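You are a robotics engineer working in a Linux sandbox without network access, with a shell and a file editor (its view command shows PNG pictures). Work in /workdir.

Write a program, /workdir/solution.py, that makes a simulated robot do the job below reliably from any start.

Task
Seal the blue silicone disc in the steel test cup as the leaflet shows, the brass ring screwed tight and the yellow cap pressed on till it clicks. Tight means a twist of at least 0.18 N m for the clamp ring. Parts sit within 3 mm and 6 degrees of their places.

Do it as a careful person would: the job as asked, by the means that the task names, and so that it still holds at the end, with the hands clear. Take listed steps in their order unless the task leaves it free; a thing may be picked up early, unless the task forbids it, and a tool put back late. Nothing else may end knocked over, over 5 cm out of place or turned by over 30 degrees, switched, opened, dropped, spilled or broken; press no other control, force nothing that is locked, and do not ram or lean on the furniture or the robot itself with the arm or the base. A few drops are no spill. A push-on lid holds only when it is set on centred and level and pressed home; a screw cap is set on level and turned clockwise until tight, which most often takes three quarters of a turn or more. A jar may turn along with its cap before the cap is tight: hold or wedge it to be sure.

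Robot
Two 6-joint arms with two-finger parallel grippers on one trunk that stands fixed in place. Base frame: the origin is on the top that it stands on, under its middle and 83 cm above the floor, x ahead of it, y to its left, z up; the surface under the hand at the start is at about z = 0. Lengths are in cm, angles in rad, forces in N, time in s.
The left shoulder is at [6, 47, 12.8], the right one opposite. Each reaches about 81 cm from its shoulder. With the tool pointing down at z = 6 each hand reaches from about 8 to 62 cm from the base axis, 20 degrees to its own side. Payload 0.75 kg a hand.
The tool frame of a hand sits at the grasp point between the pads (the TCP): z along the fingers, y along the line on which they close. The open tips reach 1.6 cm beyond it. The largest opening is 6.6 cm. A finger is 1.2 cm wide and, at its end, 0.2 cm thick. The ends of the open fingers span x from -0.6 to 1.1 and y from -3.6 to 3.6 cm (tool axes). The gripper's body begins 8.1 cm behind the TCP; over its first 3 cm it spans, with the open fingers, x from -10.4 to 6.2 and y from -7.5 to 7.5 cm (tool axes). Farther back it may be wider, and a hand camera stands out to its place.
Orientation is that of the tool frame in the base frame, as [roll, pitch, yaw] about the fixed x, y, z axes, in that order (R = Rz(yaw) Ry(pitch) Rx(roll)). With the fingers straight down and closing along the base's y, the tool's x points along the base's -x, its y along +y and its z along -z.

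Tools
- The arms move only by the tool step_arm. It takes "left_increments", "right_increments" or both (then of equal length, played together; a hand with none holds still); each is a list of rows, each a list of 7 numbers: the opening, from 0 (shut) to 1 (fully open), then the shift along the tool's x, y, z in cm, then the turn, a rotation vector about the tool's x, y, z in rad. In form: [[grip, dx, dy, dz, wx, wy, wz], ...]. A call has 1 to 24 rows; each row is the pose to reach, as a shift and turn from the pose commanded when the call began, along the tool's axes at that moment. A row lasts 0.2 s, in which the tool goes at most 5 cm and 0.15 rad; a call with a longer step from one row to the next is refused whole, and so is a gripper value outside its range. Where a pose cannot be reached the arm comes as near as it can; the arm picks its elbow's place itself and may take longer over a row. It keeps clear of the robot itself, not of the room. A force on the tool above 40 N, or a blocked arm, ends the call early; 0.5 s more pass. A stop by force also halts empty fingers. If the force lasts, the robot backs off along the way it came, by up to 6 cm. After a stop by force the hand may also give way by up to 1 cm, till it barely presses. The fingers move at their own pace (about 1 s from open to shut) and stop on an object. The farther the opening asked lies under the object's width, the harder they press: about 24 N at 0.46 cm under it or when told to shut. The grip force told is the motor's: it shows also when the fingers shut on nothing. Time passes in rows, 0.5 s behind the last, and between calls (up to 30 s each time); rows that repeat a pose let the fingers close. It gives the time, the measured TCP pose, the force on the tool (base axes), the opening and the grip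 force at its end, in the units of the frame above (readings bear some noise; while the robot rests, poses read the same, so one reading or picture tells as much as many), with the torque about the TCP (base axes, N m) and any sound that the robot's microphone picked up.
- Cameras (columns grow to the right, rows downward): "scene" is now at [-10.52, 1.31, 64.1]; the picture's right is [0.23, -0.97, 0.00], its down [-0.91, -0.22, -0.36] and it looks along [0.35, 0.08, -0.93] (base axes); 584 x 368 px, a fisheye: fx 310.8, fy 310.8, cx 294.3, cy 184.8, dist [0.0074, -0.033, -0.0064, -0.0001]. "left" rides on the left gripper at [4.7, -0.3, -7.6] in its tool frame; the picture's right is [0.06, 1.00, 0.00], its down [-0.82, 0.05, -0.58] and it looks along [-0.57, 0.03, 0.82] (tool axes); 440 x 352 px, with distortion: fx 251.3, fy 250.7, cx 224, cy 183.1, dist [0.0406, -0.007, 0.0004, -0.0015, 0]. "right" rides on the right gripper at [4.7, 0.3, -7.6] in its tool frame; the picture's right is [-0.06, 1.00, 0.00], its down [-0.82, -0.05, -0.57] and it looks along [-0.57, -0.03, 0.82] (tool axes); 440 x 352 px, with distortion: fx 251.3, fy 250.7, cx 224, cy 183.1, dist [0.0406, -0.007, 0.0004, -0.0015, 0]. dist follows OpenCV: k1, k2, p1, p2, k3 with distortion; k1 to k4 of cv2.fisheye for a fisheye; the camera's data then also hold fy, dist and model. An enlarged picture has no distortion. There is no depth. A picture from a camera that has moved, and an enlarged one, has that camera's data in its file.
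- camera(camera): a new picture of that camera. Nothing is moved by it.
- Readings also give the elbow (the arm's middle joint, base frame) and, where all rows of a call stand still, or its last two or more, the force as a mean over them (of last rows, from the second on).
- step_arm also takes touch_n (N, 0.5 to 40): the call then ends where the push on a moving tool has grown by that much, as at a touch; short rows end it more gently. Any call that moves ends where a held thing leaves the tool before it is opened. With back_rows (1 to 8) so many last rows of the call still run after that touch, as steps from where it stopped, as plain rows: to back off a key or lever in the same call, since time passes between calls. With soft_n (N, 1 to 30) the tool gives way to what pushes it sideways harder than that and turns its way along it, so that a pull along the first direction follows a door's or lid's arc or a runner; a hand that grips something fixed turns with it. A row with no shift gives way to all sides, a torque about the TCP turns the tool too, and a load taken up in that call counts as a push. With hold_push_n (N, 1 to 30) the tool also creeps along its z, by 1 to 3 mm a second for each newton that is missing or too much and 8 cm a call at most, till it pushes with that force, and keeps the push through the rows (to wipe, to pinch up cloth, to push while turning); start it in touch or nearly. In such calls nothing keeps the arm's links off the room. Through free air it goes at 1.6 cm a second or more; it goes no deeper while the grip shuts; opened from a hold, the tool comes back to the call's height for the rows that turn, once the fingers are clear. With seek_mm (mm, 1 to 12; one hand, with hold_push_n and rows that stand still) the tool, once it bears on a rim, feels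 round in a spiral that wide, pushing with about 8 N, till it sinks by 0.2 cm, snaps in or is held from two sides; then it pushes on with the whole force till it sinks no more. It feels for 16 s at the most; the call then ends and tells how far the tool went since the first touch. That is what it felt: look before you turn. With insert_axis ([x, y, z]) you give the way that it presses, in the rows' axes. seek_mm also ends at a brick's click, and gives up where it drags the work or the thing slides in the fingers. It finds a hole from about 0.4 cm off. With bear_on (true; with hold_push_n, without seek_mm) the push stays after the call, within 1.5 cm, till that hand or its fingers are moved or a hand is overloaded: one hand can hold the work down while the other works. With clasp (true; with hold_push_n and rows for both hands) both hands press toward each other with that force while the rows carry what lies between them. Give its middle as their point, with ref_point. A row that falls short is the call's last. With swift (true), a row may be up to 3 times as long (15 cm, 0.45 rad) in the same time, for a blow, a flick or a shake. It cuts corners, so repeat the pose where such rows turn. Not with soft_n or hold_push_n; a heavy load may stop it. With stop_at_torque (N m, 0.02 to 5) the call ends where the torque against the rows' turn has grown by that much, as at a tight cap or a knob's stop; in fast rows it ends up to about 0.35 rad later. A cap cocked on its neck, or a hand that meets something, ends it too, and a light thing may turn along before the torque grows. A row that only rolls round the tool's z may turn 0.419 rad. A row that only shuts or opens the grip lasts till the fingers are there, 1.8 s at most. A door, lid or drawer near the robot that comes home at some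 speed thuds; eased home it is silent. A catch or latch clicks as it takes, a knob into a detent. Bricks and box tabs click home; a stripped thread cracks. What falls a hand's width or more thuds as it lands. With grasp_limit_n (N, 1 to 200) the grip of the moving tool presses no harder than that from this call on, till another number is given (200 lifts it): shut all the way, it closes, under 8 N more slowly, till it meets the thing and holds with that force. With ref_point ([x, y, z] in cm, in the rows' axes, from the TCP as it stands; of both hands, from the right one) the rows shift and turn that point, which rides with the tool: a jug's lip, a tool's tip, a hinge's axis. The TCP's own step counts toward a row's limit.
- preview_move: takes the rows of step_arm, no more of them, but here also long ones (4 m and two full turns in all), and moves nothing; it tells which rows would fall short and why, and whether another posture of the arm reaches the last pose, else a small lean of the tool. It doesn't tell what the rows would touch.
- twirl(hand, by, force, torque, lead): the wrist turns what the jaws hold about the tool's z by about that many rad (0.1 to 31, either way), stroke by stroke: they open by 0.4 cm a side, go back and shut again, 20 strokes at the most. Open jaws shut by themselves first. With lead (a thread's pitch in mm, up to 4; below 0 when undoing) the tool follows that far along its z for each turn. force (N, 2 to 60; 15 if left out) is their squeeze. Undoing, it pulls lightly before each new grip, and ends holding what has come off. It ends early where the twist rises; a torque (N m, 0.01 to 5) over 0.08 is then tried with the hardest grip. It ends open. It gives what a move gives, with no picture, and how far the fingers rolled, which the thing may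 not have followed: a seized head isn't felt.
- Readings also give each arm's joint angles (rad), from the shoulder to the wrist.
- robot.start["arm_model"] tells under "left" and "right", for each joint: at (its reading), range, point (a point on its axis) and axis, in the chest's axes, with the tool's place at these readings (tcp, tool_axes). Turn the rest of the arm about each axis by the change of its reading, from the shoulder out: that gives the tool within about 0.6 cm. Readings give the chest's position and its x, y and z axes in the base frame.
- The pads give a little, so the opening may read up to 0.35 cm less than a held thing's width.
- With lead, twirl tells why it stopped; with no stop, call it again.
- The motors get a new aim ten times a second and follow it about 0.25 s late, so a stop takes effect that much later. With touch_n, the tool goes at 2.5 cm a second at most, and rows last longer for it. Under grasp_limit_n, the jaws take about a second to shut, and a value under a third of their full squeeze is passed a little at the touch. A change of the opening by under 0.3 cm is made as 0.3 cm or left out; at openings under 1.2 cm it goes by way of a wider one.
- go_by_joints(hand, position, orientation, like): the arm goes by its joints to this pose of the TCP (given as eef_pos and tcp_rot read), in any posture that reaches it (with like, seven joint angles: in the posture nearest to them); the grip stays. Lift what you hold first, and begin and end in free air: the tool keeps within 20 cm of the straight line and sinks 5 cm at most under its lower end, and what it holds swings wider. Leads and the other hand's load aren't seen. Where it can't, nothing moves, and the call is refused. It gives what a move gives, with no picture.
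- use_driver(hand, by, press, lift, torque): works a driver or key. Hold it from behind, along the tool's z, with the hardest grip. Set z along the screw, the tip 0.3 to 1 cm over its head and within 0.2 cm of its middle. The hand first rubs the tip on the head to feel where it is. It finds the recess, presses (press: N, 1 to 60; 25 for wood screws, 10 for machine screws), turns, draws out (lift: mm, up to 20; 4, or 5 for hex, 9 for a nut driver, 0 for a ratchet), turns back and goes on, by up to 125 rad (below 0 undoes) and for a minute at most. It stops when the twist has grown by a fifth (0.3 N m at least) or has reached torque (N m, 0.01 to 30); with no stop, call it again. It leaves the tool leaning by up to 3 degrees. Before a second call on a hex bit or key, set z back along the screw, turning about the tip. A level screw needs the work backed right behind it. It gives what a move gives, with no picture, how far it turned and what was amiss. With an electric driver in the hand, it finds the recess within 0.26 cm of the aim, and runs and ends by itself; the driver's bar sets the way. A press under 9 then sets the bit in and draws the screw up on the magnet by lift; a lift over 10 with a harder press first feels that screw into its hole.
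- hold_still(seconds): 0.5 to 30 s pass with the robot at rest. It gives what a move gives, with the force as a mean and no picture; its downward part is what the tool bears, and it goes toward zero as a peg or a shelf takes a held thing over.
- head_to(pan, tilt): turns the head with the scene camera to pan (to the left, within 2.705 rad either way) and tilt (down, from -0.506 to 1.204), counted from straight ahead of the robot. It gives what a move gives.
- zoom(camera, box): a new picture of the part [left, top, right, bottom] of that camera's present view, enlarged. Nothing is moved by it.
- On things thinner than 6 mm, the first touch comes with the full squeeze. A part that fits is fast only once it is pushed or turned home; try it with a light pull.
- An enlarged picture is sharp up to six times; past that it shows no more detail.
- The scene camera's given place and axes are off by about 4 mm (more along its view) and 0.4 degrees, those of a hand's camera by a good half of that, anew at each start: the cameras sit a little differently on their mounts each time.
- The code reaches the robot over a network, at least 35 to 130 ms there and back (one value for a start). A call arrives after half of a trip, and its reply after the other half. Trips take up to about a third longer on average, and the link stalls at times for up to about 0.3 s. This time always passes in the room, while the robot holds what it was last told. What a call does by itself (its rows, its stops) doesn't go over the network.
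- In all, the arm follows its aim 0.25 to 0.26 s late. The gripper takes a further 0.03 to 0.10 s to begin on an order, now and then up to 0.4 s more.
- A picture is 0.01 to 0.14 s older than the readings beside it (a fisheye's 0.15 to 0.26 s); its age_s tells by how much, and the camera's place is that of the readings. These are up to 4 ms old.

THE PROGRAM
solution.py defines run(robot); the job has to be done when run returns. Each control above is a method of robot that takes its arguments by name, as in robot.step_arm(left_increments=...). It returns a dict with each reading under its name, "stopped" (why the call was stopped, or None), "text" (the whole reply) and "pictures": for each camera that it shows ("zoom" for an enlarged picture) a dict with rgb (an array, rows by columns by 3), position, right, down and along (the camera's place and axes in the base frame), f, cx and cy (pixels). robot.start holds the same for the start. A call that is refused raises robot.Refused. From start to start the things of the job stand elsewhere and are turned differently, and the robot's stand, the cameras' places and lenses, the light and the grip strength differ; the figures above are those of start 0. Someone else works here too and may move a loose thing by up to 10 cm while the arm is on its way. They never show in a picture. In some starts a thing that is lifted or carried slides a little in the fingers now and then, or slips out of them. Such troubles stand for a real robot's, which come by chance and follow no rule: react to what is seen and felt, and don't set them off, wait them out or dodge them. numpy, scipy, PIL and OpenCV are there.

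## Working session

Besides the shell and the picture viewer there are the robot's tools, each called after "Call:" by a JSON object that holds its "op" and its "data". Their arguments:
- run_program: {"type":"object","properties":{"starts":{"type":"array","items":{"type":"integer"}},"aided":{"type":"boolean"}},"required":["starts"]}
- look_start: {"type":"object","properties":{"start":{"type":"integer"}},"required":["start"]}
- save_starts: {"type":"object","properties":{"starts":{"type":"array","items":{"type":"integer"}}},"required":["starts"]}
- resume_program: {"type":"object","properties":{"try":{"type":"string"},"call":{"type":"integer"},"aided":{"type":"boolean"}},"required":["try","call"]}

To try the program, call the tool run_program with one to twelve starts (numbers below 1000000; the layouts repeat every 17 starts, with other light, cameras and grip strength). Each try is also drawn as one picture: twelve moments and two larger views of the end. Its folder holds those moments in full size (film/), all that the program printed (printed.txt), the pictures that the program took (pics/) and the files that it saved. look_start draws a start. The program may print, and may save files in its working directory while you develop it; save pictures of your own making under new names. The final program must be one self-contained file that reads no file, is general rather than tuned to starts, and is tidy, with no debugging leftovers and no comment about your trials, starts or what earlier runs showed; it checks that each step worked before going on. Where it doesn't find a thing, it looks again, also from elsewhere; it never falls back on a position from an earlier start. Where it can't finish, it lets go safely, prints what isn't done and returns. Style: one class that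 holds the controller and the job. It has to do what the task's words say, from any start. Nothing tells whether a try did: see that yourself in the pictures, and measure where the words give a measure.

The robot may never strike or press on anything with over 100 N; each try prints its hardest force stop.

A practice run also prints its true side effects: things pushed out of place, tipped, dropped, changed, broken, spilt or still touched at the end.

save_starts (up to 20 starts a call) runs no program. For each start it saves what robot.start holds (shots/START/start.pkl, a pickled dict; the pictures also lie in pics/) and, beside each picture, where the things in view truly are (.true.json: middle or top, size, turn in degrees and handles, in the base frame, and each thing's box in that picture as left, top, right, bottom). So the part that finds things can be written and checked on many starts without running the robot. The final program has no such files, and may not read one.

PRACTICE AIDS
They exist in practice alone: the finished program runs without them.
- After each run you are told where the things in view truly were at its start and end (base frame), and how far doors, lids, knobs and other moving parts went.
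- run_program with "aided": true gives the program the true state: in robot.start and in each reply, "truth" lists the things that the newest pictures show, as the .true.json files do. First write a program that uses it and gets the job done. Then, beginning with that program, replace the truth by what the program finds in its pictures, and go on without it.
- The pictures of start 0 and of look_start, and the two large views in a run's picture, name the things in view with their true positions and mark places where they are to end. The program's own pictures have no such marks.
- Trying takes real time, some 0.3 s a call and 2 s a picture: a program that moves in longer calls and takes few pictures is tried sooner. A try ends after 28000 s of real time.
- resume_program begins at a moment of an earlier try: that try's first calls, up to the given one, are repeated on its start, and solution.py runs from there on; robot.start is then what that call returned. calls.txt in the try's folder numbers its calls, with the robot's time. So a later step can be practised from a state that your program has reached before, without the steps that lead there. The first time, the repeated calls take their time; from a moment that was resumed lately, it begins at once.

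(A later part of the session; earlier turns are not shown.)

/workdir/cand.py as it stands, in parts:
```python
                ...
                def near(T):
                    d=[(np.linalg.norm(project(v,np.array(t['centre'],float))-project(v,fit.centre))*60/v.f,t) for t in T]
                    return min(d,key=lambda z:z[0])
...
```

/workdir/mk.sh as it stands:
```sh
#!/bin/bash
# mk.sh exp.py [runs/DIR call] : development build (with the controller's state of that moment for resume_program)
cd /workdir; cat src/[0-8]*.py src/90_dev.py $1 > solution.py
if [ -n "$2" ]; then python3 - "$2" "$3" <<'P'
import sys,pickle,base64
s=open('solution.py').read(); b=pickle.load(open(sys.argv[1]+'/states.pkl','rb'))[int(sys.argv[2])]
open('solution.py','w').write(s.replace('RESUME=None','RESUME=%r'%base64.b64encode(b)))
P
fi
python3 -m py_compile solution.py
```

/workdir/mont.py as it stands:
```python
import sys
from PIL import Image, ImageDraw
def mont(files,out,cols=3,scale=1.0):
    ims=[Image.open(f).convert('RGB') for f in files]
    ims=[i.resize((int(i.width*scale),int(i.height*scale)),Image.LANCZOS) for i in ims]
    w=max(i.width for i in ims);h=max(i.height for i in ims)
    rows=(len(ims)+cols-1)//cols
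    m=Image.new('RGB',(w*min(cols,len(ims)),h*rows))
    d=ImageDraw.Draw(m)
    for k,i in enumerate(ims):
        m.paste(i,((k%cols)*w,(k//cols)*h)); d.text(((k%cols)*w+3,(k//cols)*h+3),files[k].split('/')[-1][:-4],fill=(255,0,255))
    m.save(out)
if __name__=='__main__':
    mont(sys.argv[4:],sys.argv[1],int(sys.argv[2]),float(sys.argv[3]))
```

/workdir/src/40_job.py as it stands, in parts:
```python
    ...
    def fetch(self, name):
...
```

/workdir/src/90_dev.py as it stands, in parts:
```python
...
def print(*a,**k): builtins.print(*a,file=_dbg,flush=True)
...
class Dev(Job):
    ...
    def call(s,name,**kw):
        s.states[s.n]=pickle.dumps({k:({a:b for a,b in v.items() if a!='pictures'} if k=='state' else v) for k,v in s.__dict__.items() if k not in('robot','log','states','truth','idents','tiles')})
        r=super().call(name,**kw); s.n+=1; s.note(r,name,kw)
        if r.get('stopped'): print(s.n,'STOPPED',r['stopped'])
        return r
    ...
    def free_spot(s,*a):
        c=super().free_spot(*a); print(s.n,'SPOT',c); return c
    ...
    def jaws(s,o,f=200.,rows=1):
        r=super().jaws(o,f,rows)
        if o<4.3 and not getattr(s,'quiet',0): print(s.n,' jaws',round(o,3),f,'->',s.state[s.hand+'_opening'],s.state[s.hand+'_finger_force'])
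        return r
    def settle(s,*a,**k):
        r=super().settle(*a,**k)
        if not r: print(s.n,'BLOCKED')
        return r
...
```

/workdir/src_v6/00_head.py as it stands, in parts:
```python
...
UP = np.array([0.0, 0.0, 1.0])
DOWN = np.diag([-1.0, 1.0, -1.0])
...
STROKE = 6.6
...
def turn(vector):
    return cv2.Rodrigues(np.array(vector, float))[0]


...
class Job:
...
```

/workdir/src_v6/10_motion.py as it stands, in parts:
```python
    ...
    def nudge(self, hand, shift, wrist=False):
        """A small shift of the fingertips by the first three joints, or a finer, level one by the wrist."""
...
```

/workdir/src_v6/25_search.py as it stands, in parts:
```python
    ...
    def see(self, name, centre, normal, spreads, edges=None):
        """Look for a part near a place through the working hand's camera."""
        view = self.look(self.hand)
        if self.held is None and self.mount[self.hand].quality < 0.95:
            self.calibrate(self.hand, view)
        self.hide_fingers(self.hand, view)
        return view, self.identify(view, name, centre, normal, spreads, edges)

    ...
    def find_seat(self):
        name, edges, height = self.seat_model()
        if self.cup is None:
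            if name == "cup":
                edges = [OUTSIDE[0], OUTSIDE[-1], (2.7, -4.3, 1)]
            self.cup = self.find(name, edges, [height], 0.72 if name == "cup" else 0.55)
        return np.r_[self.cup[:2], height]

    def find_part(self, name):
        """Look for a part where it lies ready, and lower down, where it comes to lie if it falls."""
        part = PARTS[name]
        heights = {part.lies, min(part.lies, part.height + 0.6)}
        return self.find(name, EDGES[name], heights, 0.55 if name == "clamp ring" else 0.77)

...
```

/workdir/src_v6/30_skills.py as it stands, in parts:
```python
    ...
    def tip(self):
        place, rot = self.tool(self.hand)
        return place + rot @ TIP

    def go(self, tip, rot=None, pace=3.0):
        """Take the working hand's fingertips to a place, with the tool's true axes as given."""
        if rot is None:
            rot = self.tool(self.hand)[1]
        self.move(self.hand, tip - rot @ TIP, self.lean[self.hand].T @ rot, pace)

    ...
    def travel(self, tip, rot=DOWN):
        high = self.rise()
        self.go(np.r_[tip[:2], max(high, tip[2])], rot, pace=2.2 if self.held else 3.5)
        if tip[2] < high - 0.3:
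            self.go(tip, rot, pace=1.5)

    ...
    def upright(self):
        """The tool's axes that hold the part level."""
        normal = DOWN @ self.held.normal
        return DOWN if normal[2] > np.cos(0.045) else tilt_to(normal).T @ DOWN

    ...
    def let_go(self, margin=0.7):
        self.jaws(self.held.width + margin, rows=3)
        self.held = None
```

View /tmp/a.png

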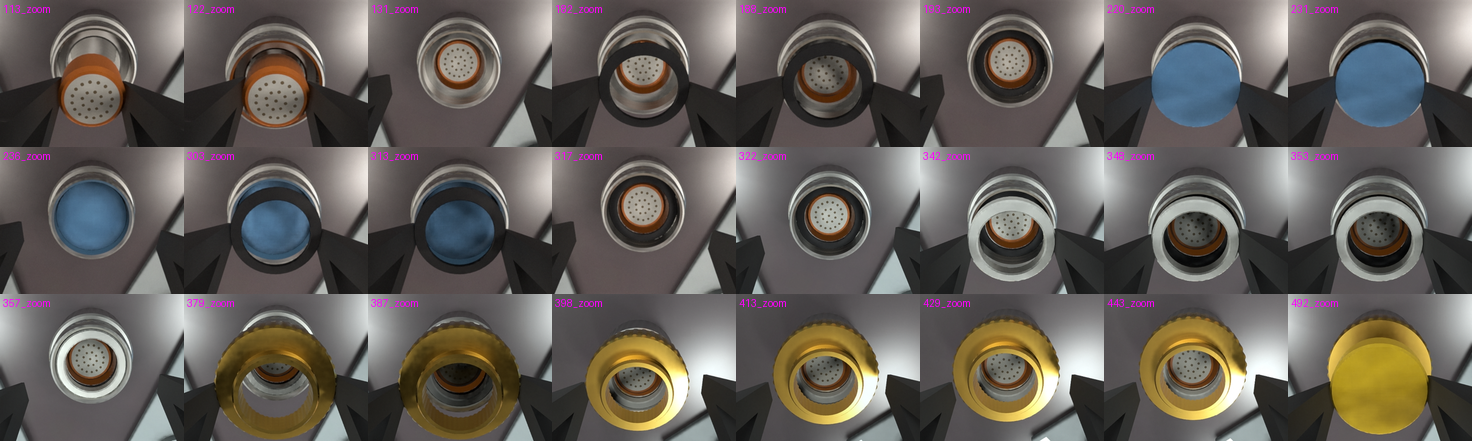

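View /tmp/b.png

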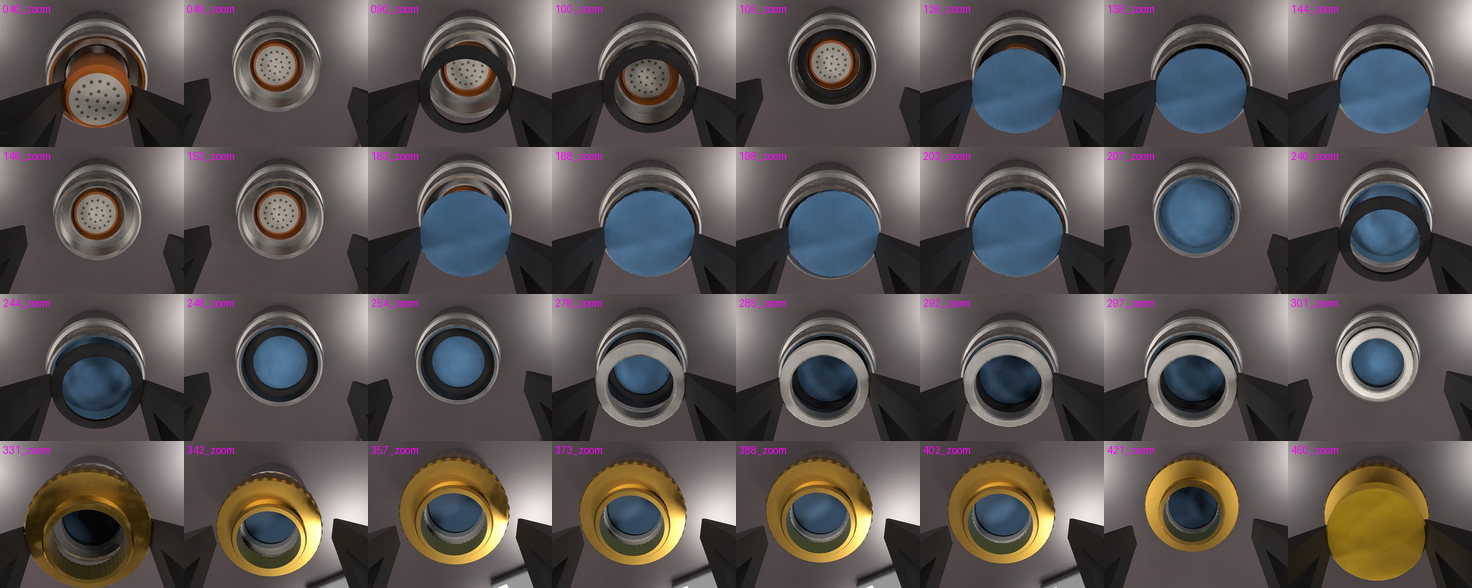

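```bash
cd /workdir; cat x4.py; ls -d runs/06[0-8]*; cat runs/068*/printed.txt | cut -c1-400 | head -20; python3 mont.py /tmp/m.png 4 1.0 $(ls runs/075_start132/pics/*_zoom.png | sed -n '12,19p')
```

```text
N=130
def main(j):
    rng=np.random.default_rng()
    j.set_cup(); j.tiles=[]; j.survey(0)
    spot=j.free_spot(np.array([5.,-30,4.4])); 
    for _ in range(4):
        try: j.fetch('gasket'); break
        except RuntimeError: j.tiles=[]; j.held=None; j.jaws(STROKE)
    g=np.r_[spot[:2],0.25]+j.offset[j.hand]
    j.travel(g+0.3*UP,j.upright()); j.let_go()
    j.fetch('disc')
    def T(n,near=None):
        A=[t for t in j.state['truth'] if n in t['name']]
        if not A: return None
        t=min(A,key=lambda t:np.hypot(*(np.array(t['centre'])[:2]-spot[:2]))); return np.r_[t['centre'],t['tilt']]
    j.travel(g+1.0*UP,j.upright()); j.call('camera',camera=j.hand)
    j.go(j.tip()+np.r_[(T('gasket')-T('disc'))[:2],-0.3]); j.let_go()
    PARTS['disc'].depth=0.14
    fit,rot=j.approach('disc',j.tip()-0.4*UP,2.5); j.straddle('disc',fit,rot)
    grip=j.tip(); off=grip[:2]-T('disc')[:2]; out=[]; j.quiet=1
    for k in range(N):
        j.jaws(0.0,5.0,rows=3)
        h=rng.choice([0.8,1.25,2.5,4.0]); tilt=rng.choice([0,0,0.07]); a=rng.uniform(0,6.3)
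        try: j.go(j.tip()+np.r_[(T('gasket')-T('disc'))[:2],h],turn(tilt*np.array([np.cos(a),np.sin(a),0]))@rot,pace=1.5)
        except RuntimeError: pass
        d,g0=T('disc'),T('gasket')
        j.jaws(5.2,rows=1); d1,g1=T('disc'),T('gasket')
        ok=d1 is not None and g1 is not None and abs(d1[2]-0.3)<.11 and abs(g1[2]-.1)<.05 and np.hypot(*(g1-g0)[:2])<.6 and np.hypot(*(d1-g0)[:2])<.9
        print('DROP',round(d[2]-.3,1),d[3],round(g0[2],1),np.hypot(*(d-g0)[:2]).round(1),ok,d1,g1)
        out.append(d[2]>.7 and g0[2]<.2)
        if not ok:
            builtins.print('EVENT',k,d,g0,d1,g1)
            if d1 is None or g1 is None or abs(d1[2]-.3)>.11 or np.hypot(*(d1-g1)[:2])>1.2: break
        if d[2]<.7: grip[2]-=.03
        if g0[2]>.2: grip[2]+=.04
        goal=np.r_[d1[:2]+off,grip[2]]
        j.go(goal+.1*UP,rot,pace=1.5); j.settle(goal,0.15,0.04,tries=4)
    builtins.print('drops',len(out),'valid',sum(out))
runs/060_start85
runs/061_start85
runs/062_start85
runs/063_start85
runs/064_start85
runs/065_start86
runs/066_start86
runs/067_start89
runs/068_start89
runs/068_start90
runs/068_start91
runs/068_start94
EVENT 10 [21.8 -4.6  0.3  0. ] [21.9 -4.3  0.1  0. ] [21.6 -2.6  0.3  0. ] [21.6 -2.3  0.1  0. ]
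EVENT 14 [21.8 -2.8  2.7  0. ] [21.8 -2.7  0.1  0. ] [17.8 -3.2  0.5 10. ] [20.8 -2.8  0.1  0. ]
drops 15 valid 10
EVENT 1 [ 28.   -1.4   1.6 138. ] [28.4 -1.   0.1  0. ] None None
drops 2 valid 2
EVENT 12 [42.2 -4.9  0.1  0. ] [31.6 -3.3  0.1  0. ] [42.2 -4.9  0.1  0. ] [31.6 -3.3  0.1  0. ]
drops 13 valid 9
EVENT 5 [ 28.9   0.    4.2 177. ] [28.9  0.1  0.1  0. ] None None
drops 6 valid 5
```

View /tmp/m.png

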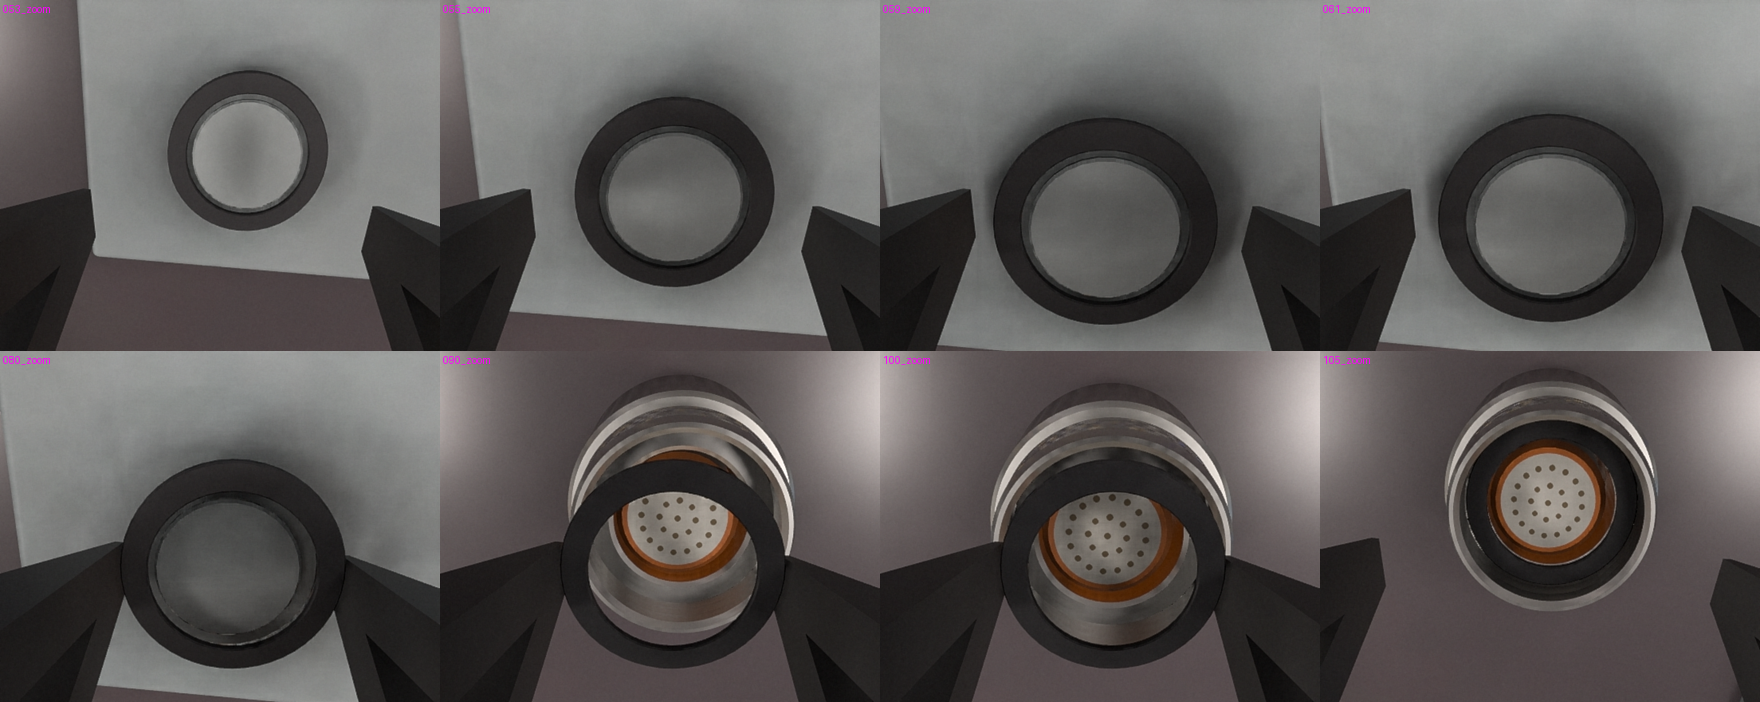

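```bash
cd /workdir; cat > x6.py <<'E'
PLAN=[([0.8,1.25],[0,0,0.08],15),([2.5],[0,0.08],15)]
def main(j):
    rng=np.random.default_rng()
    j.find_seat()
    def T(n,near):
        A=[t for t in j.state.get('truth') or [] if n in t['name']]
        if not A: return None
        t=min(A,key=lambda t:np.hypot(*(np.array(t['centre'])[:2]-near[:2]))); return np.r_[t['centre'],t['tilt']]
    D=j.find_part('disc')
    for _ in range(6):
        try: j.fetch('gasket'); break
        except RuntimeError: j.tiles=[]; j.held=None; j.jaws(STROKE)
    rot=DOWN
    j.go(j.tip()+1.0*UP,rot,pace=1); j.go(D+j.offset[j.hand]+1.3*UP,rot,pace=1.5); j.call('camera',camera=j.hand)
    d=T('disc',D); j.go(j.tip()+(d-T('gasket',D))[:3]+0.7*UP,rot,pace=.7); j.let_go()
    fit=j.see('gasket',j.tip()-0.4*UP,UP,(.4,.3,.02))[1]
    g=T('gasket',D); off=fit.centre-g[:3]; off[2]=fit.centre[2]-1.9
    j.go(j.tip()+.5*UP,rot); j.jaws(1.5); j.quiet=1; j.log=j.log[-1:]; out=[]; deep=.25
    base=Job.call
    j.call=lambda n,**k: base(j,n,**k)
    for hs,ts,n in PLAN:
      for k in range(n):
        g=T('gasket',D); goal=np.r_[g[:2],1.9]+off+rot@[0,1.85,0]
        j.go(goal+.25*UP,rot,pace=1.5); j.settle(goal+.25*UP,.2,.3,tries=2); j.go(goal-deep*UP,rot,pace=.6)
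        j.jaws(0.0,8.0,rows=3); fz=j.state[j.hand+'_force'][2]
        h=rng.choice(hs); tilt=rng.choice(ts); a=rng.uniform(0,6.3); R=turn(tilt*np.array([np.cos(a),np.sin(a),0]))
        d0,g=T('disc',D),T('gasket',D)
        if d0 is None or g is None or abs(d0[2]-1.7)>.05: builtins.print('GRIP EVENT',d0,g); break
        arm=rot@[0,1.85,0]
        try: j.go(j.tip()+np.r_[(d0-g)[:2],h]+R@arm-arm,R@rot,pace=1.5)
        except RuntimeError: pass
        d0,g0=T('disc',D),T('gasket',D)
        j.jaws(1.5,rows=2); d1,g1=T('disc',D),T('gasket',D)
        if d0 is None or g0 is None: builtins.print('LIFT EVENT',d0,g0); break
        ok=d1 is not None and g1 is not None and abs(d1[2]-1.7)<.05 and abs(g1[2]-1.9)<.05 and np.hypot(*(d1-d0)[:2])<.4 and np.hypot(*(g1-g0)[:2])<.8
        print('DROP',round(g0[2]-1.9,1),g0[3],np.hypot(*(d0-g0)[:2]).round(1),ok,d1,g1,fz)
        out.append(g0[2]>2.2)
        deep=float(np.clip(deep+(.05 if g0[2]<2.2 else -.03 if fz>6 else 0),0.05,.6))
        if not ok:
            builtins.print('EVENT',len(out),d0,g0,d1,g1)
            if d1 is None or g1 is None or abs(d1[2]-1.7)>.05 or abs(g1[2]-1.9)>.05 or np.hypot(*(d1-g1)[:2])>1.2: break
      else: continue
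      break
    builtins.print('drops',len(out),'valid',sum(out))
E
./mk.sh x6.py
```

```text
(no output)
```

Call:
{"op": "run_program", "data": {"starts": [138,140], "aided": true}}

```text
start 138: the program ran to its end; ended at 106 s after 73 calls; force stops 0; side effects: vc disc is still touched; picture: runs/076_start138/film.png
truly, at the start (base frame, cm): test cup middle [22.3, -0.8, 2.2], turned -104.0 degrees; desiccant capsule middle [31.2, 24.9, 1.8], turned -103.0 degrees; flat gasket middle [23.9, 26.6, 1.7], turned -103.0 degrees; silicone disc middle [22.1, 18.8, 1.7], turned -103.0 degrees; flat gasket middle [29.4, 17.1, 1.7], turned -103.0 degrees; slip ring middle [20.5, -16.6, 2.0], turned -98.0 degrees; clamp ring middle [27.7, -30.7, 1.8], turned 91.0 degrees; dust cap middle [8.0, -9.7, 0.6], turned -115.0 degrees; parts board middle [25.9, 22.0, 0.9], turned -103.0 degrees; parts board middle [22.9, -21.0, 0.9], turned -98.0 degrees; table sign middle [54.0, 28.0, 5.5], turned -174.0 degrees; sealed pad case middle [32.2, -42.5, 1.6], turned -86.0 degrees; sealed button tin middle [23.5, -42.5, 1.7], turned -97.0 degrees; parts board middle [27.0, -42.5, 0.4], turned -90.0 degrees; wiring chart middle [65.0, 42.7, 17.6], turned 180.0 degrees
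truly, at the end (base frame, cm): test cup middle [22.3, -0.8, 2.2], turned -104.0 degrees; desiccant capsule middle [31.3, 25.5, 1.8], turned -105.0 degrees; flat gasket middle [24.1, 27.3, 1.7], turned -105.0 degrees; silicone disc middle [22.2, 19.9, 1.8], turned -92.0 degrees; flat gasket middle [22.3, 21.0, 1.9], turned -101.0 degrees; slip ring middle [20.5, -16.6, 2.0], turned -98.0 degrees; clamp ring middle [27.7, -30.7, 1.8], turned 91.0 degrees; dust cap middle [8.0, -9.7, 0.6], turned -115.0 degrees; parts board middle [26.0, 22.7, 0.9], turned -105.0 degrees; sealed button tin middle [23.5, -42.5, 1.7], turned -97.0 degrees; parts board middle [27.0, -42.5, 0.4], turned -90.0 degrees; sealed pad case middle [32.2, -42.5, 1.6], turned -86.0 degrees; parts board middle [22.9, -21.0, 0.9], turned -98.0 degrees; table sign middle [54.0, 28.0, 5.5], turned -174.0 degrees; rubber strip middle [35.0, 60.0, 1.9], turned 180.0 degrees; parts board middle [35.0, 60.5, 0.8], turned 180.0 degrees
truly, parts that move: sixth island drawer slides from 0 (shut) to 360 (open) mm: 0 at the start, 0 to 0 on the way, 0 at the end
GRIP EVENT [22.2 19.9  1.8  5. ] [22.3 21.   1.9  5. ]
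drops 6 valid 6

start 140: the program ran to its end; ended at 68 s after 51 calls; force stops 0; side effects: none; picture: runs/076_start140/film.png
truly, at the start (base frame, cm): test cup middle [24.9, 4.6, 2.2], turned -5.0 degrees; desiccant capsule middle [28.3, 28.8, 1.8], turned -68.0 degrees; flat gasket middle [21.4, 26.1, 1.7], turned -68.0 degrees; silicone disc middle [24.3, 18.6, 1.7], turned -68.0 degrees; flat gasket middle [31.3, 21.4, 1.7], turned -68.0 degrees; slip ring middle [14.8, -14.3, 2.0], turned -99.0 degrees; clamp ring middle [39.9, -28.8, 1.2], turned 58.0 degrees; dust cap middle [15.0, 2.3, 0.6], turned 91.0 degrees; parts board middle [25.6, 23.5, 0.9], turned -68.0 degrees; table sign middle [54.0, 28.0, 5.5], turned -174.0 degrees; parts board middle [17.2, -18.7, 0.9], turned -99.0 degrees; leaflet middle [67.1, -8.5, 13.3], turned -104.0 degrees; wiring chart middle [65.0, 42.7, 17.6], turned 180.0 degrees; sealed pad case middle [32.2, -42.5, 1.6], turned -86.0 degrees; rubber strip middle [35.0, 60.0, 1.9], turned 180.0 degrees; parts board middle [35.0, 60.5, 0.8], turned 180.0 degrees
truly, at the end (base frame, cm): test cup middle [24.9, 4.6, 2.2], turned -5.0 degrees; desiccant capsule middle [28.3, 28.9, 1.8], turned -68.0 degrees; flat gasket middle [21.4, 26.2, 1.7], turned -68.0 degrees; silicone disc middle [24.3, 19.2, 1.7], turned -71.0 degrees; flat gasket middle [24.6, 20.7, 1.7], turned -102.0 degrees; slip ring middle [14.8, -14.3, 2.0], turned -99.0 degrees; clamp ring middle [39.9, -28.8, 1.2], turned 58.0 degrees; dust cap middle [15.0, 2.3, 0.6], turned 91.0 degrees; parts board middle [25.6, 23.5, 0.9], turned -68.0 degrees; sealed button tin middle [23.5, -42.5, 1.7], turned -97.0 degrees; parts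 board middle [27.0, -42.5, 0.4], turned -90.0 degrees; sealed pad case middle [32.2, -42.5, 1.6], turned -86.0 degrees; parts board middle [17.2, -18.7, 0.9], turned -99.0 degrees; table sign middle [54.0, 28.0, 5.5], turned -174.0 degrees; rubber strip middle [35.0, 60.0, 1.9], turned 180.0 degrees; parts board middle [35.0, 60.5, 0.8], turned 180.0 degrees
truly, parts that move: sixth island drawer slides from 0 (shut) to 360 (open) mm: 0 at the start, 0 to 0 on the way, 0 at the end
EVENT 2 [24.3 19.2  1.7  0. ] [24.6 20.7  1.8 25. ] [24.3 19.2  1.7  0. ] [24.6 20.7  1.7 24. ]
drops 2 valid 1
```

```bash
cd /workdir; grep -h DROP runs/076_*/dbg.txt | cut -c6-24 | tr '\n' '|'
```

```text
1.3 1.0 0.2 True [2|0.8 0.0 0.1 True [2|1.4 1.0 0.1 True [2|1.3 6.0 0.3 True [2|0.7 0.0 0.1 True [2|0.8 0.0 0.0 True [2|1.3 1.0 0.1 True [2|-0.1 25.0 1.5 False|
```

```bash
cd /workdir; cat > x6.py <<'E'
PLAN=[([0.8,1.25],[0,0,0.08],15),([2.5],[0,0.08],25)]
def main(j):
    rng=np.random.default_rng()
    j.find_seat(); spot=j.free_spot(np.array([5.,-30,4.4])); D=np.r_[spot[:2],.2]
    def T(n):
        A=[t for t in j.state.get('truth') or [] if n in t['name']]
        if not A: return None
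        t=min(A,key=lambda t:np.hypot(*(np.array(t['centre'])[:2]-D[:2]))); return np.r_[t['centre'],t['tilt']]
    j.fetch('disc'); j.travel(D+j.offset[j.hand]+0.3*UP,j.upright()); j.let_go()
    for _ in range(6):
        try: j.fetch('gasket'); break
        except RuntimeError: j.tiles=[]; j.held=None; j.jaws(STROKE)
    rot=DOWN
    j.travel(D+j.offset[j.hand]+1.0*UP,rot); j.call('camera',camera=j.hand)
    j.go(j.tip()+(T('disc')-T('gasket'))[:3]+0.7*UP,rot,pace=.7); j.let_go()
    fit=j.see('gasket',j.tip()-0.2*UP,UP,(.4,.3,.02))[1]
    g=T('gasket'); off=fit.centre-g[:3]
    j.go(j.tip()+.5*UP,rot); j.jaws(1.5); j.quiet=1; j.log=j.log[-1:]; out=[]; deep=.25
    j.call=lambda n,**k: Job.call(j,n,**k)
    for hs,ts,n in PLAN:
      for k in range(n):
        g=T('gasket'); D=T('disc')[:3]; arm=rot@[0,1.85*(-1)**k,0]; goal=g[:3]+off+arm
        j.go(goal+.3*UP,rot,pace=1.5); j.settle(goal+.3*UP,.2,.3,tries=2); j.go(goal-deep*UP,rot,pace=.6)
        j.jaws(0.0,8.0,rows=3); fz=j.state[j.hand+'_force'][2]
        h=rng.choice(hs); tilt=rng.choice(ts); a=rng.uniform(0,6.3); R=turn(tilt*np.array([np.cos(a),np.sin(a),0]))
        d0,g=T('disc'),T('gasket')
        if d0 is None or g is None or np.hypot(*(d0-g)[:2])>5: builtins.print('GRIP EVENT',d0,g); break
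        try:
            j.go(j.tip()+h*UP+R@arm-arm,R@rot,pace=1.5); d0,g=T('disc'),T('gasket')
            if g[2]>.6 and np.hypot(*(d0-g)[:2])>.15: j.nudge(j.hand,np.r_[(d0-g)[:2],0],wrist=np.hypot(*(d0-g)[:2])<.4)
        except (RuntimeError,TypeError): pass
        d0,g0=T('disc'),T('gasket')
        j.jaws(1.5,rows=2); d1,g1=T('disc'),T('gasket')
        if d0 is None or g0 is None: builtins.print('LIFT EVENT',d0,g0); break
        valid=g0[2]>.6 and d0[2]<.2
        ok=d1 is not None and g1 is not None and abs(d1[2]-.1)<.05 and abs(g1[2]-.3)<.05 and np.hypot(*(d1-d0)[:2])<.4 and np.hypot(*(g1-g0)[:2])<.8
        print('DROP',round(g0[2]-.3,1),g0[3],np.hypot(*(d0-g0)[:2]).round(1),valid,ok,d1,g1,fz)
        out.append(valid)
        deep=float(np.clip(deep+(.05 if g0[2]<.6 else -.03 if fz>6 else 0),0.05,.6))
        if not ok:
            if valid: builtins.print('EVENT',len(out),d0,g0,d1,g1)
            if d1 is None or g1 is None or d1[2]>.2 or g1[2]>.5 or np.hypot(*(d1-g1)[:2])>4: break
      else: continue
      break
    builtins.print('drops',len(out),'valid',sum(out))
E
./mk.sh x6.py
```

```text
(no output)
```

Call:
{"op": "run_program", "data": {"starts": [138,140], "aided": true}}

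```text
start 138: the program ran to its end; ended at 539 s after 320 calls; force stops 0; side effects: none; picture: runs/077_start138/film.png
truly, at the start (base frame, cm): test cup middle [22.3, -0.8, 2.2], turned -104.0 degrees; desiccant capsule middle [31.2, 24.9, 1.8], turned -103.0 degrees; flat gasket middle [23.9, 26.6, 1.7], turned -103.0 degrees; silicone disc middle [22.1, 18.8, 1.7], turned -103.0 degrees; flat gasket middle [29.4, 17.1, 1.7], turned -103.0 degrees; slip ring middle [20.5, -16.6, 2.0], turned -98.0 degrees; clamp ring middle [27.7, -30.7, 1.8], turned 91.0 degrees; dust cap middle [8.0, -9.7, 0.6], turned -115.0 degrees; parts board middle [25.9, 22.0, 0.9], turned -103.0 degrees; parts board middle [22.9, -21.0, 0.9], turned -98.0 degrees; table sign middle [54.0, 28.0, 5.5], turned -174.0 degrees; sealed pad case middle [32.2, -42.5, 1.6], turned -86.0 degrees; sealed button tin middle [23.5, -42.5, 1.7], turned -97.0 degrees; parts board middle [27.0, -42.5, 0.4], turned -90.0 degrees; wiring chart middle [65.0, 42.7, 17.6], turned 180.0 degrees
truly, at the end (base frame, cm): test cup middle [22.3, -0.8, 2.2], turned -104.0 degrees; desiccant capsule middle [31.2, 24.9, 1.8], turned -103.0 degrees; flat gasket middle [23.9, 26.6, 1.7], turned -103.0 degrees; silicone disc middle [34.3, -1.0, 0.1], turned -147.0 degrees; flat gasket middle [34.4, -0.9, 0.3], turned 138.0 degrees; slip ring middle [20.5, -16.6, 2.0], turned -98.0 degrees; clamp ring middle [27.7, -30.7, 1.8], turned 91.0 degrees; dust cap middle [8.0, -9.7, 0.6], turned -115.0 degrees; parts board middle [25.9, 22.1, 0.9], turned -103.0 degrees; sealed button tin middle [23.5, -42.5, 1.7], turned -97.0 degrees; parts board middle [22.9, -21.0, 0.9], turned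 -98.0 degrees; parts board middle [27.0, -42.5, 0.4], turned -90.0 degrees; sealed pad case middle [32.2, -42.5, 1.6], turned -86.0 degrees; table sign middle [54.0, 28.0, 5.5], turned -174.0 degrees; sixth island drawer middle [8.2, -16.0, -17.1], slid to 0.0 (shut 0.0, open 36.0); leaflet middle [76.5, -7.6, 13.3], turned -92.0 degrees
truly, parts that move: sixth island drawer slides from 0 (shut) to 360 (open) mm: 0 at the start, 0 to 0 on the way, 0 at the end
EVENT 7 [31.7 -2.5  0.1  0. ] [31.6 -2.6  3.8 53. ] [31.7 -2.5  0.1  0. ] [31.4 -4.4  0.3  4. ]
drops 40 valid 27

start 140: the program ran to its end; ended at 495 s after 311 calls; force stops 0; side effects: none; picture: runs/077_start140/film.png
truly, at the start (base frame, cm): test cup middle [24.9, 4.6, 2.2], turned -5.0 degrees; desiccant capsule middle [28.3, 28.8, 1.8], turned -68.0 degrees; flat gasket middle [21.4, 26.1, 1.7], turned -68.0 degrees; silicone disc middle [24.3, 18.6, 1.7], turned -68.0 degrees; flat gasket middle [31.3, 21.4, 1.7], turned -68.0 degrees; slip ring middle [14.8, -14.3, 2.0], turned -99.0 degrees; clamp ring middle [39.9, -28.8, 1.2], turned 58.0 degrees; dust cap middle [15.0, 2.3, 0.6], turned 91.0 degrees; parts board middle [25.6, 23.5, 0.9], turned -68.0 degrees; table sign middle [54.0, 28.0, 5.5], turned -174.0 degrees; parts board middle [17.2, -18.7, 0.9], turned -99.0 degrees; leaflet middle [67.1, -8.5, 13.3], turned -104.0 degrees; wiring chart middle [65.0, 42.7, 17.6], turned 180.0 degrees; sealed pad case middle [32.2, -42.5, 1.6], turned -86.0 degrees; rubber strip middle [35.0, 60.0, 1.9], turned 180.0 degrees; parts board middle [35.0, 60.5, 0.8], turned 180.0 degrees
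truly, at the end (base frame, cm): test cup middle [24.9, 4.6, 2.2], turned -5.0 degrees; desiccant capsule middle [28.3, 28.8, 1.8], turned -68.0 degrees; flat gasket middle [21.4, 26.1, 1.7], turned -68.0 degrees; silicone disc middle [21.8, -5.5, 0.1], turned -60.0 degrees; flat gasket middle [21.7, -5.3, 0.3], turned -124.0 degrees; slip ring middle [14.8, -14.3, 2.0], turned -99.0 degrees; clamp ring middle [39.9, -28.8, 1.2], turned 58.0 degrees; dust cap middle [15.0, 2.3, 0.6], turned 91.0 degrees; parts board middle [17.2, -18.7, 0.9], turned -99.0 degrees; sealed button tin middle [23.5, -42.5, 1.7], turned -97.0 degrees; parts board middle [27.0, -42.5, 0.4], turned -90.0 degrees; sealed pad case middle [32.2, -42.5, 1.6], turned -86.0 degrees; parts board middle [25.6, 23.5, 0.9], turned -68.0 degrees; sixth island drawer middle [8.2, -16.0, -17.1], slid to 0.0 (shut 0.0, open 36.0); leaflet middle [67.1, -8.5, 13.3], turned -104.0 degrees; table sign middle [54.0, 28.0, 5.5], turned -174.0 degrees
truly, parts that move: sixth island drawer slides from 0 (shut) to 360 (open) mm: 0 at the start, 0 to 0 on the way, 0 at the end
drops 40 valid 35
```

```bash
cd /workdir; grep -h DROP runs/077_*/dbg.txt | awk '{printf "%s/%d/%s%s%s ",$2,$3,$4,($5=="True"?"":"x"),($6=="True"?"":"!")}'
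```

```text
0.0/0/1.2x 0.9/4/0.3 0.8/5/0.1 1.0/5/0.2 0.7/5/0.2 1.9/18/0.1 3.5/53/0.1! 0.0/4/1.9x 0.0/0/1.0x 1.0/7/0.2 0.0/5/1.5x 0.2/5/0.1x 0.8/5/0.4 0.6/7/0.4 1.5/1/0.1 2.3/1/0.1 0.0/0/0.1x 2.4/5/0.1 0.0/0/0.9x 0.0/0/0.2x 2.8/21/0.2 0.0/0/0.5x 1.7/4/0.2 2.4/6/0.1 1.9/3/0.1 2.7/0/0.1 2.1/1/0.2 2.2/5/0.1 0.0/0/0.1x 0.0/0/0.2x 2.2/4/0.1 2.6/2/0.1 0.0/0/0.2x 0.0/0/0.1x 2.0/0/0.1 2.4/6/0.1 2.1/2/0.3 2.2/0/0.1 1.5/6/0.1 2.8/1/0.1 0.0/0/0.4x 0.5/6/0.2 1.2/0/0.1 1.0/2/0.1 1.3/0/0.1 0.0/0/0.3x 1.1/0/0.2 0.0/0/1.2x 1.0/2/0.2 1.4/1/0.1 1.2/0/0.1 0.4/5/0.2 0.0/0/0.7x 1.3/0/0.1 0.8/4/0.1 2.7/5/0.1 2.4/4/0.1 2.1/1/0.1 2.4/1/0.0 2.4/5/0.1 2.9/4/0.2 2.4/4/0.2 2.2/0/0.1 2.5/1/0.1 0.0/0/0.5x 2.4/4/0.1 2.6/1/0.0 2.7/1/0.2 2.7/1/0.1 2.6/1/0.2 2.5/4/0.2 2.3/1/0.4 2.4/3/0.1 2.2/5/0.2 2.7/4/0.1 2.4/1/0.1 2.1/2/0.1 2.2/4/0.3 2.4/7/0.1 2.0/6/0.1 
```

```bash
cd /workdir && cp final_v6.py solution.py && wc -l solution.py src/*.py && cat fin.sh mk.sh && cat src/00_head.py
```

```text
  1225 solution.py
   119 src/00_head.py
   169 src/10_motion.py
   250 src/20_vision.py
   146 src/25_search.py
   282 src/30_skills.py
   255 src/40_job.py
    76 src/90_dev.py
  2522 total
#!/bin/bash
cd /workdir; { cat src/[0-8]*.py; printf '\n\ndef run(robot):\n    Job(robot).run()\n'; } > solution.py; python3 -m py_compile solution.py; python3 -m pyflakes solution.py 2>/dev/null; awk 'length>120{print FILENAME": "FNR": "length}' solution.py; wc -l solution.py
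#!/bin/bash
# mk.sh exp.py [runs/DIR call] : development build (with the controller's state of that moment for resume_program)
cd /workdir; cat src/[0-8]*.py src/90_dev.py $1 > solution.py
if [ -n "$2" ]; then python3 - "$2" "$3" <<'P'
import sys,pickle,base64
s=open('solution.py').read(); b=pickle.load(open(sys.argv[1]+'/states.pkl','rb'))[int(sys.argv[2])]
open('solution.py','w').write(s.replace('RESUME=None','RESUME=%r'%base64.b64encode(b)))
P
fi
python3 -m py_compile solution.py
from types import SimpleNamespace

import cv2
import numpy as np
from scipy.optimize import least_squares
from scipy.spatial.transform import Rotation

HANDS = {"left": 1.0, "right": -1.0}
JOINTS = [0, 1, 3, 4, 5, 6]
UP = np.array([0.0, 0.0, 1.0])
DOWN = np.diag([-1.0, 1.0, -1.0])
FRICTION = np.array([6.0, 16.0, 14.0, 5.0, 5.0, 5.5]) * 1e-3
STIFFNESS = 17000.0
STROKE = 6.6
SHOULDER = (6.0, 47.0)
TRUNK_ROOM = 16.5
CARRY_HEIGHT = 3.4
TIGHT = 0.18
TIP = np.array([0.6, 0.0, 1.6])
# A finger's outline in the tool frame, y counted from half the opening.
FINGER = np.array([[1.41, 0.86, 0.0], [1.11, 0.14, 1.6], [1.11, -0.02, 1.6], [0.12, -0.03, 1.57], [-0.63, 0.18, -0.5]])

# The circular edges of each part: radius, height from the part's top, and the side that they are on:
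# outer (1) or inner (-1), doubled for an edge that shows only where it is the part's outline.
EDGES = {
    "cup": [(2.36, 0, 1), (2.26, 0, -1), (2.145, -0.155, -1), (2.6, -1.39, 1), (2.7, -1.51, 1)],
    "capsule": [(1.22, 0, 1), (1.35, 0, 1), (1.5, -0.18, 1), (1.5, -1.9, 1)],
    "gasket": [(2.1, 0, 2), (1.59, 0, -2), (2.1, -0.2, 1)],
    "disc": [(2.1, 0, 1)],
    "slip ring": [(2.1, -0.07, 1), (1.585, -0.07, -1), (2.1, -0.63, 1)],
    "clamp ring": [(1.63, 0, -1), (1.85, 0, 1), (1.945, -0.146, 1), (1.945, -0.8, 1), (2.8, -0.8, 1)],
    "cap": [(2.2, 0, 1), (2.3, -0.13, 1), (2.3, -1.19, 1)],
}
# The cup's edges that show whatever is in it; with those of the slip ring, which has some play there.
OUTSIDE = EDGES["cup"][:1] + EDGES["cup"][3:]
FILLED = OUTSIDE + [(2.1, 0.08, 1), (1.585, 0.08, -1)]
# A gasket that lies in the cup shows only its hole.
HOLE = [(1.59, 0, -2), (1.59, -0.2, -1)]
# Width and height, the height of its top as it lies ready, how far under its top it is taken and how hard (N).
PARTS = {name: SimpleNamespace(width=w, height=h, lies=z, depth=d, force=f) for name, (w, h, z, d, f) in {
    "cup": (5.4, 4.4, 4.4, 2.4, 20.0),
    "capsule": (3.0, 2.0, 2.8, 1.1, 6.0),
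    "gasket": (4.2, 0.2, 1.8, 0.42, 1.0),
    "disc": (4.2, 0.2, 1.8, 0.22, 3.0),
    "slip ring": (4.2, 0.7, 2.3, 0.6, 3.0),
    "clamp ring": (5.6, 2.3, 2.7, 1.8, 20.0),
    "cap": (4.6, 1.2, 1.6, 0.9, 8.0),
}.items()}
# The leaflet's steps, and the height of each part's top over the cup's rim once it is fitted.
ORDER = ("capsule", "gasket", "disc", "gasket", "slip ring", "clamp ring", "cap")
FITTED = (-1.55, -0.9, -0.7, -0.5, 0.15, 1.4, 1.8)
CELLS = [(x, y) for x in range(0, 51, 5) for y in range(-40, 41, 5)]


def turn(vector):
    return cv2.Rodrigues(np.array(vector, float))[0]


def turn_of(matrix):
    return Rotation.from_matrix(matrix).as_rotvec()


def unit(vector):
    return vector / np.linalg.norm(vector, axis=-1, keepdims=True)


def tilt_to(normal):
    """The shortest turn that takes the vertical to this direction."""
    return turn(np.array([-normal[1], normal[0], 0.0]) / np.sinc(np.arccos(min(normal[2], 1.0)) / np.pi))


def circle(radius, height=0.0, count=48):
    angle = np.linspace(0, 2 * np.pi, count, endpoint=False)
    return np.c_[radius * np.cos(angle), radius * np.sin(angle), np.full(count, height)]


def project(view, points):
    local = (points - view.place) @ view.axes.T
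    return view.middle + view.f * local[..., :2] / local[..., 2:]


def sample(image, pixels):
    pixels = np.asarray(pixels, np.float32)
    flat = pixels.reshape(-1, pixels.shape[-2], 2)
    values = cv2.remap(image, flat[..., 0], flat[..., 1], cv2.INTER_LINEAR, borderMode=cv2.BORDER_REPLICATE)
    return values.reshape(pixels.shape[:-1] + image.shape[2:])


class Job:
    def __init__(self, robot):
        self.robot = robot
        self.state = robot.start
        self.model = robot.start["arm_model"]
        self.chest = np.array(robot.start["chest position"], float)
        self.grip = {h: 1.0 for h in HANDS}
        self.aim = {h: self.pose(h) for h in HANDS}
        # per joint: the middle and the half width of its dead band, and their covariance
        self.band = {h: np.stack([np.zeros(6), FRICTION], 1) for h in HANDS}
        self.band_cov = {h: np.array([np.diag([1e-4, (w / 3) ** 2]) for w in FRICTION]) for h in HANDS}
        # the turn from the tool's axes as read to its true axes
        self.lean = {h: np.eye(3) for h in HANDS}
        self.mount = {h: self.camera_mount(h) for h in HANDS}
        self.hand = "left"
        self.held = None
        self.heard = ""
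        # scene pictures, and the places in them that are known to hold nothing any more
        self.tiles, self.spent = [], []
        # places that parts were carried over, and those where the part at hand was sought in vain
        self.trail, self.misled = [], []
        # lines of closing on the part at hand along which a finger met something
        self.barred = []
        # the cup's place in the scene; the top of what the next part goes on, as the working hand sees it
        self.cup = self.seat = None
        # how far each hand's readings lie from the scene's
        self.offset = {h: np.zeros(3) for h in HANDS}
        self.stack = []
        self.lifted, self.tries = False, 0
        self.reach = 55.8
```

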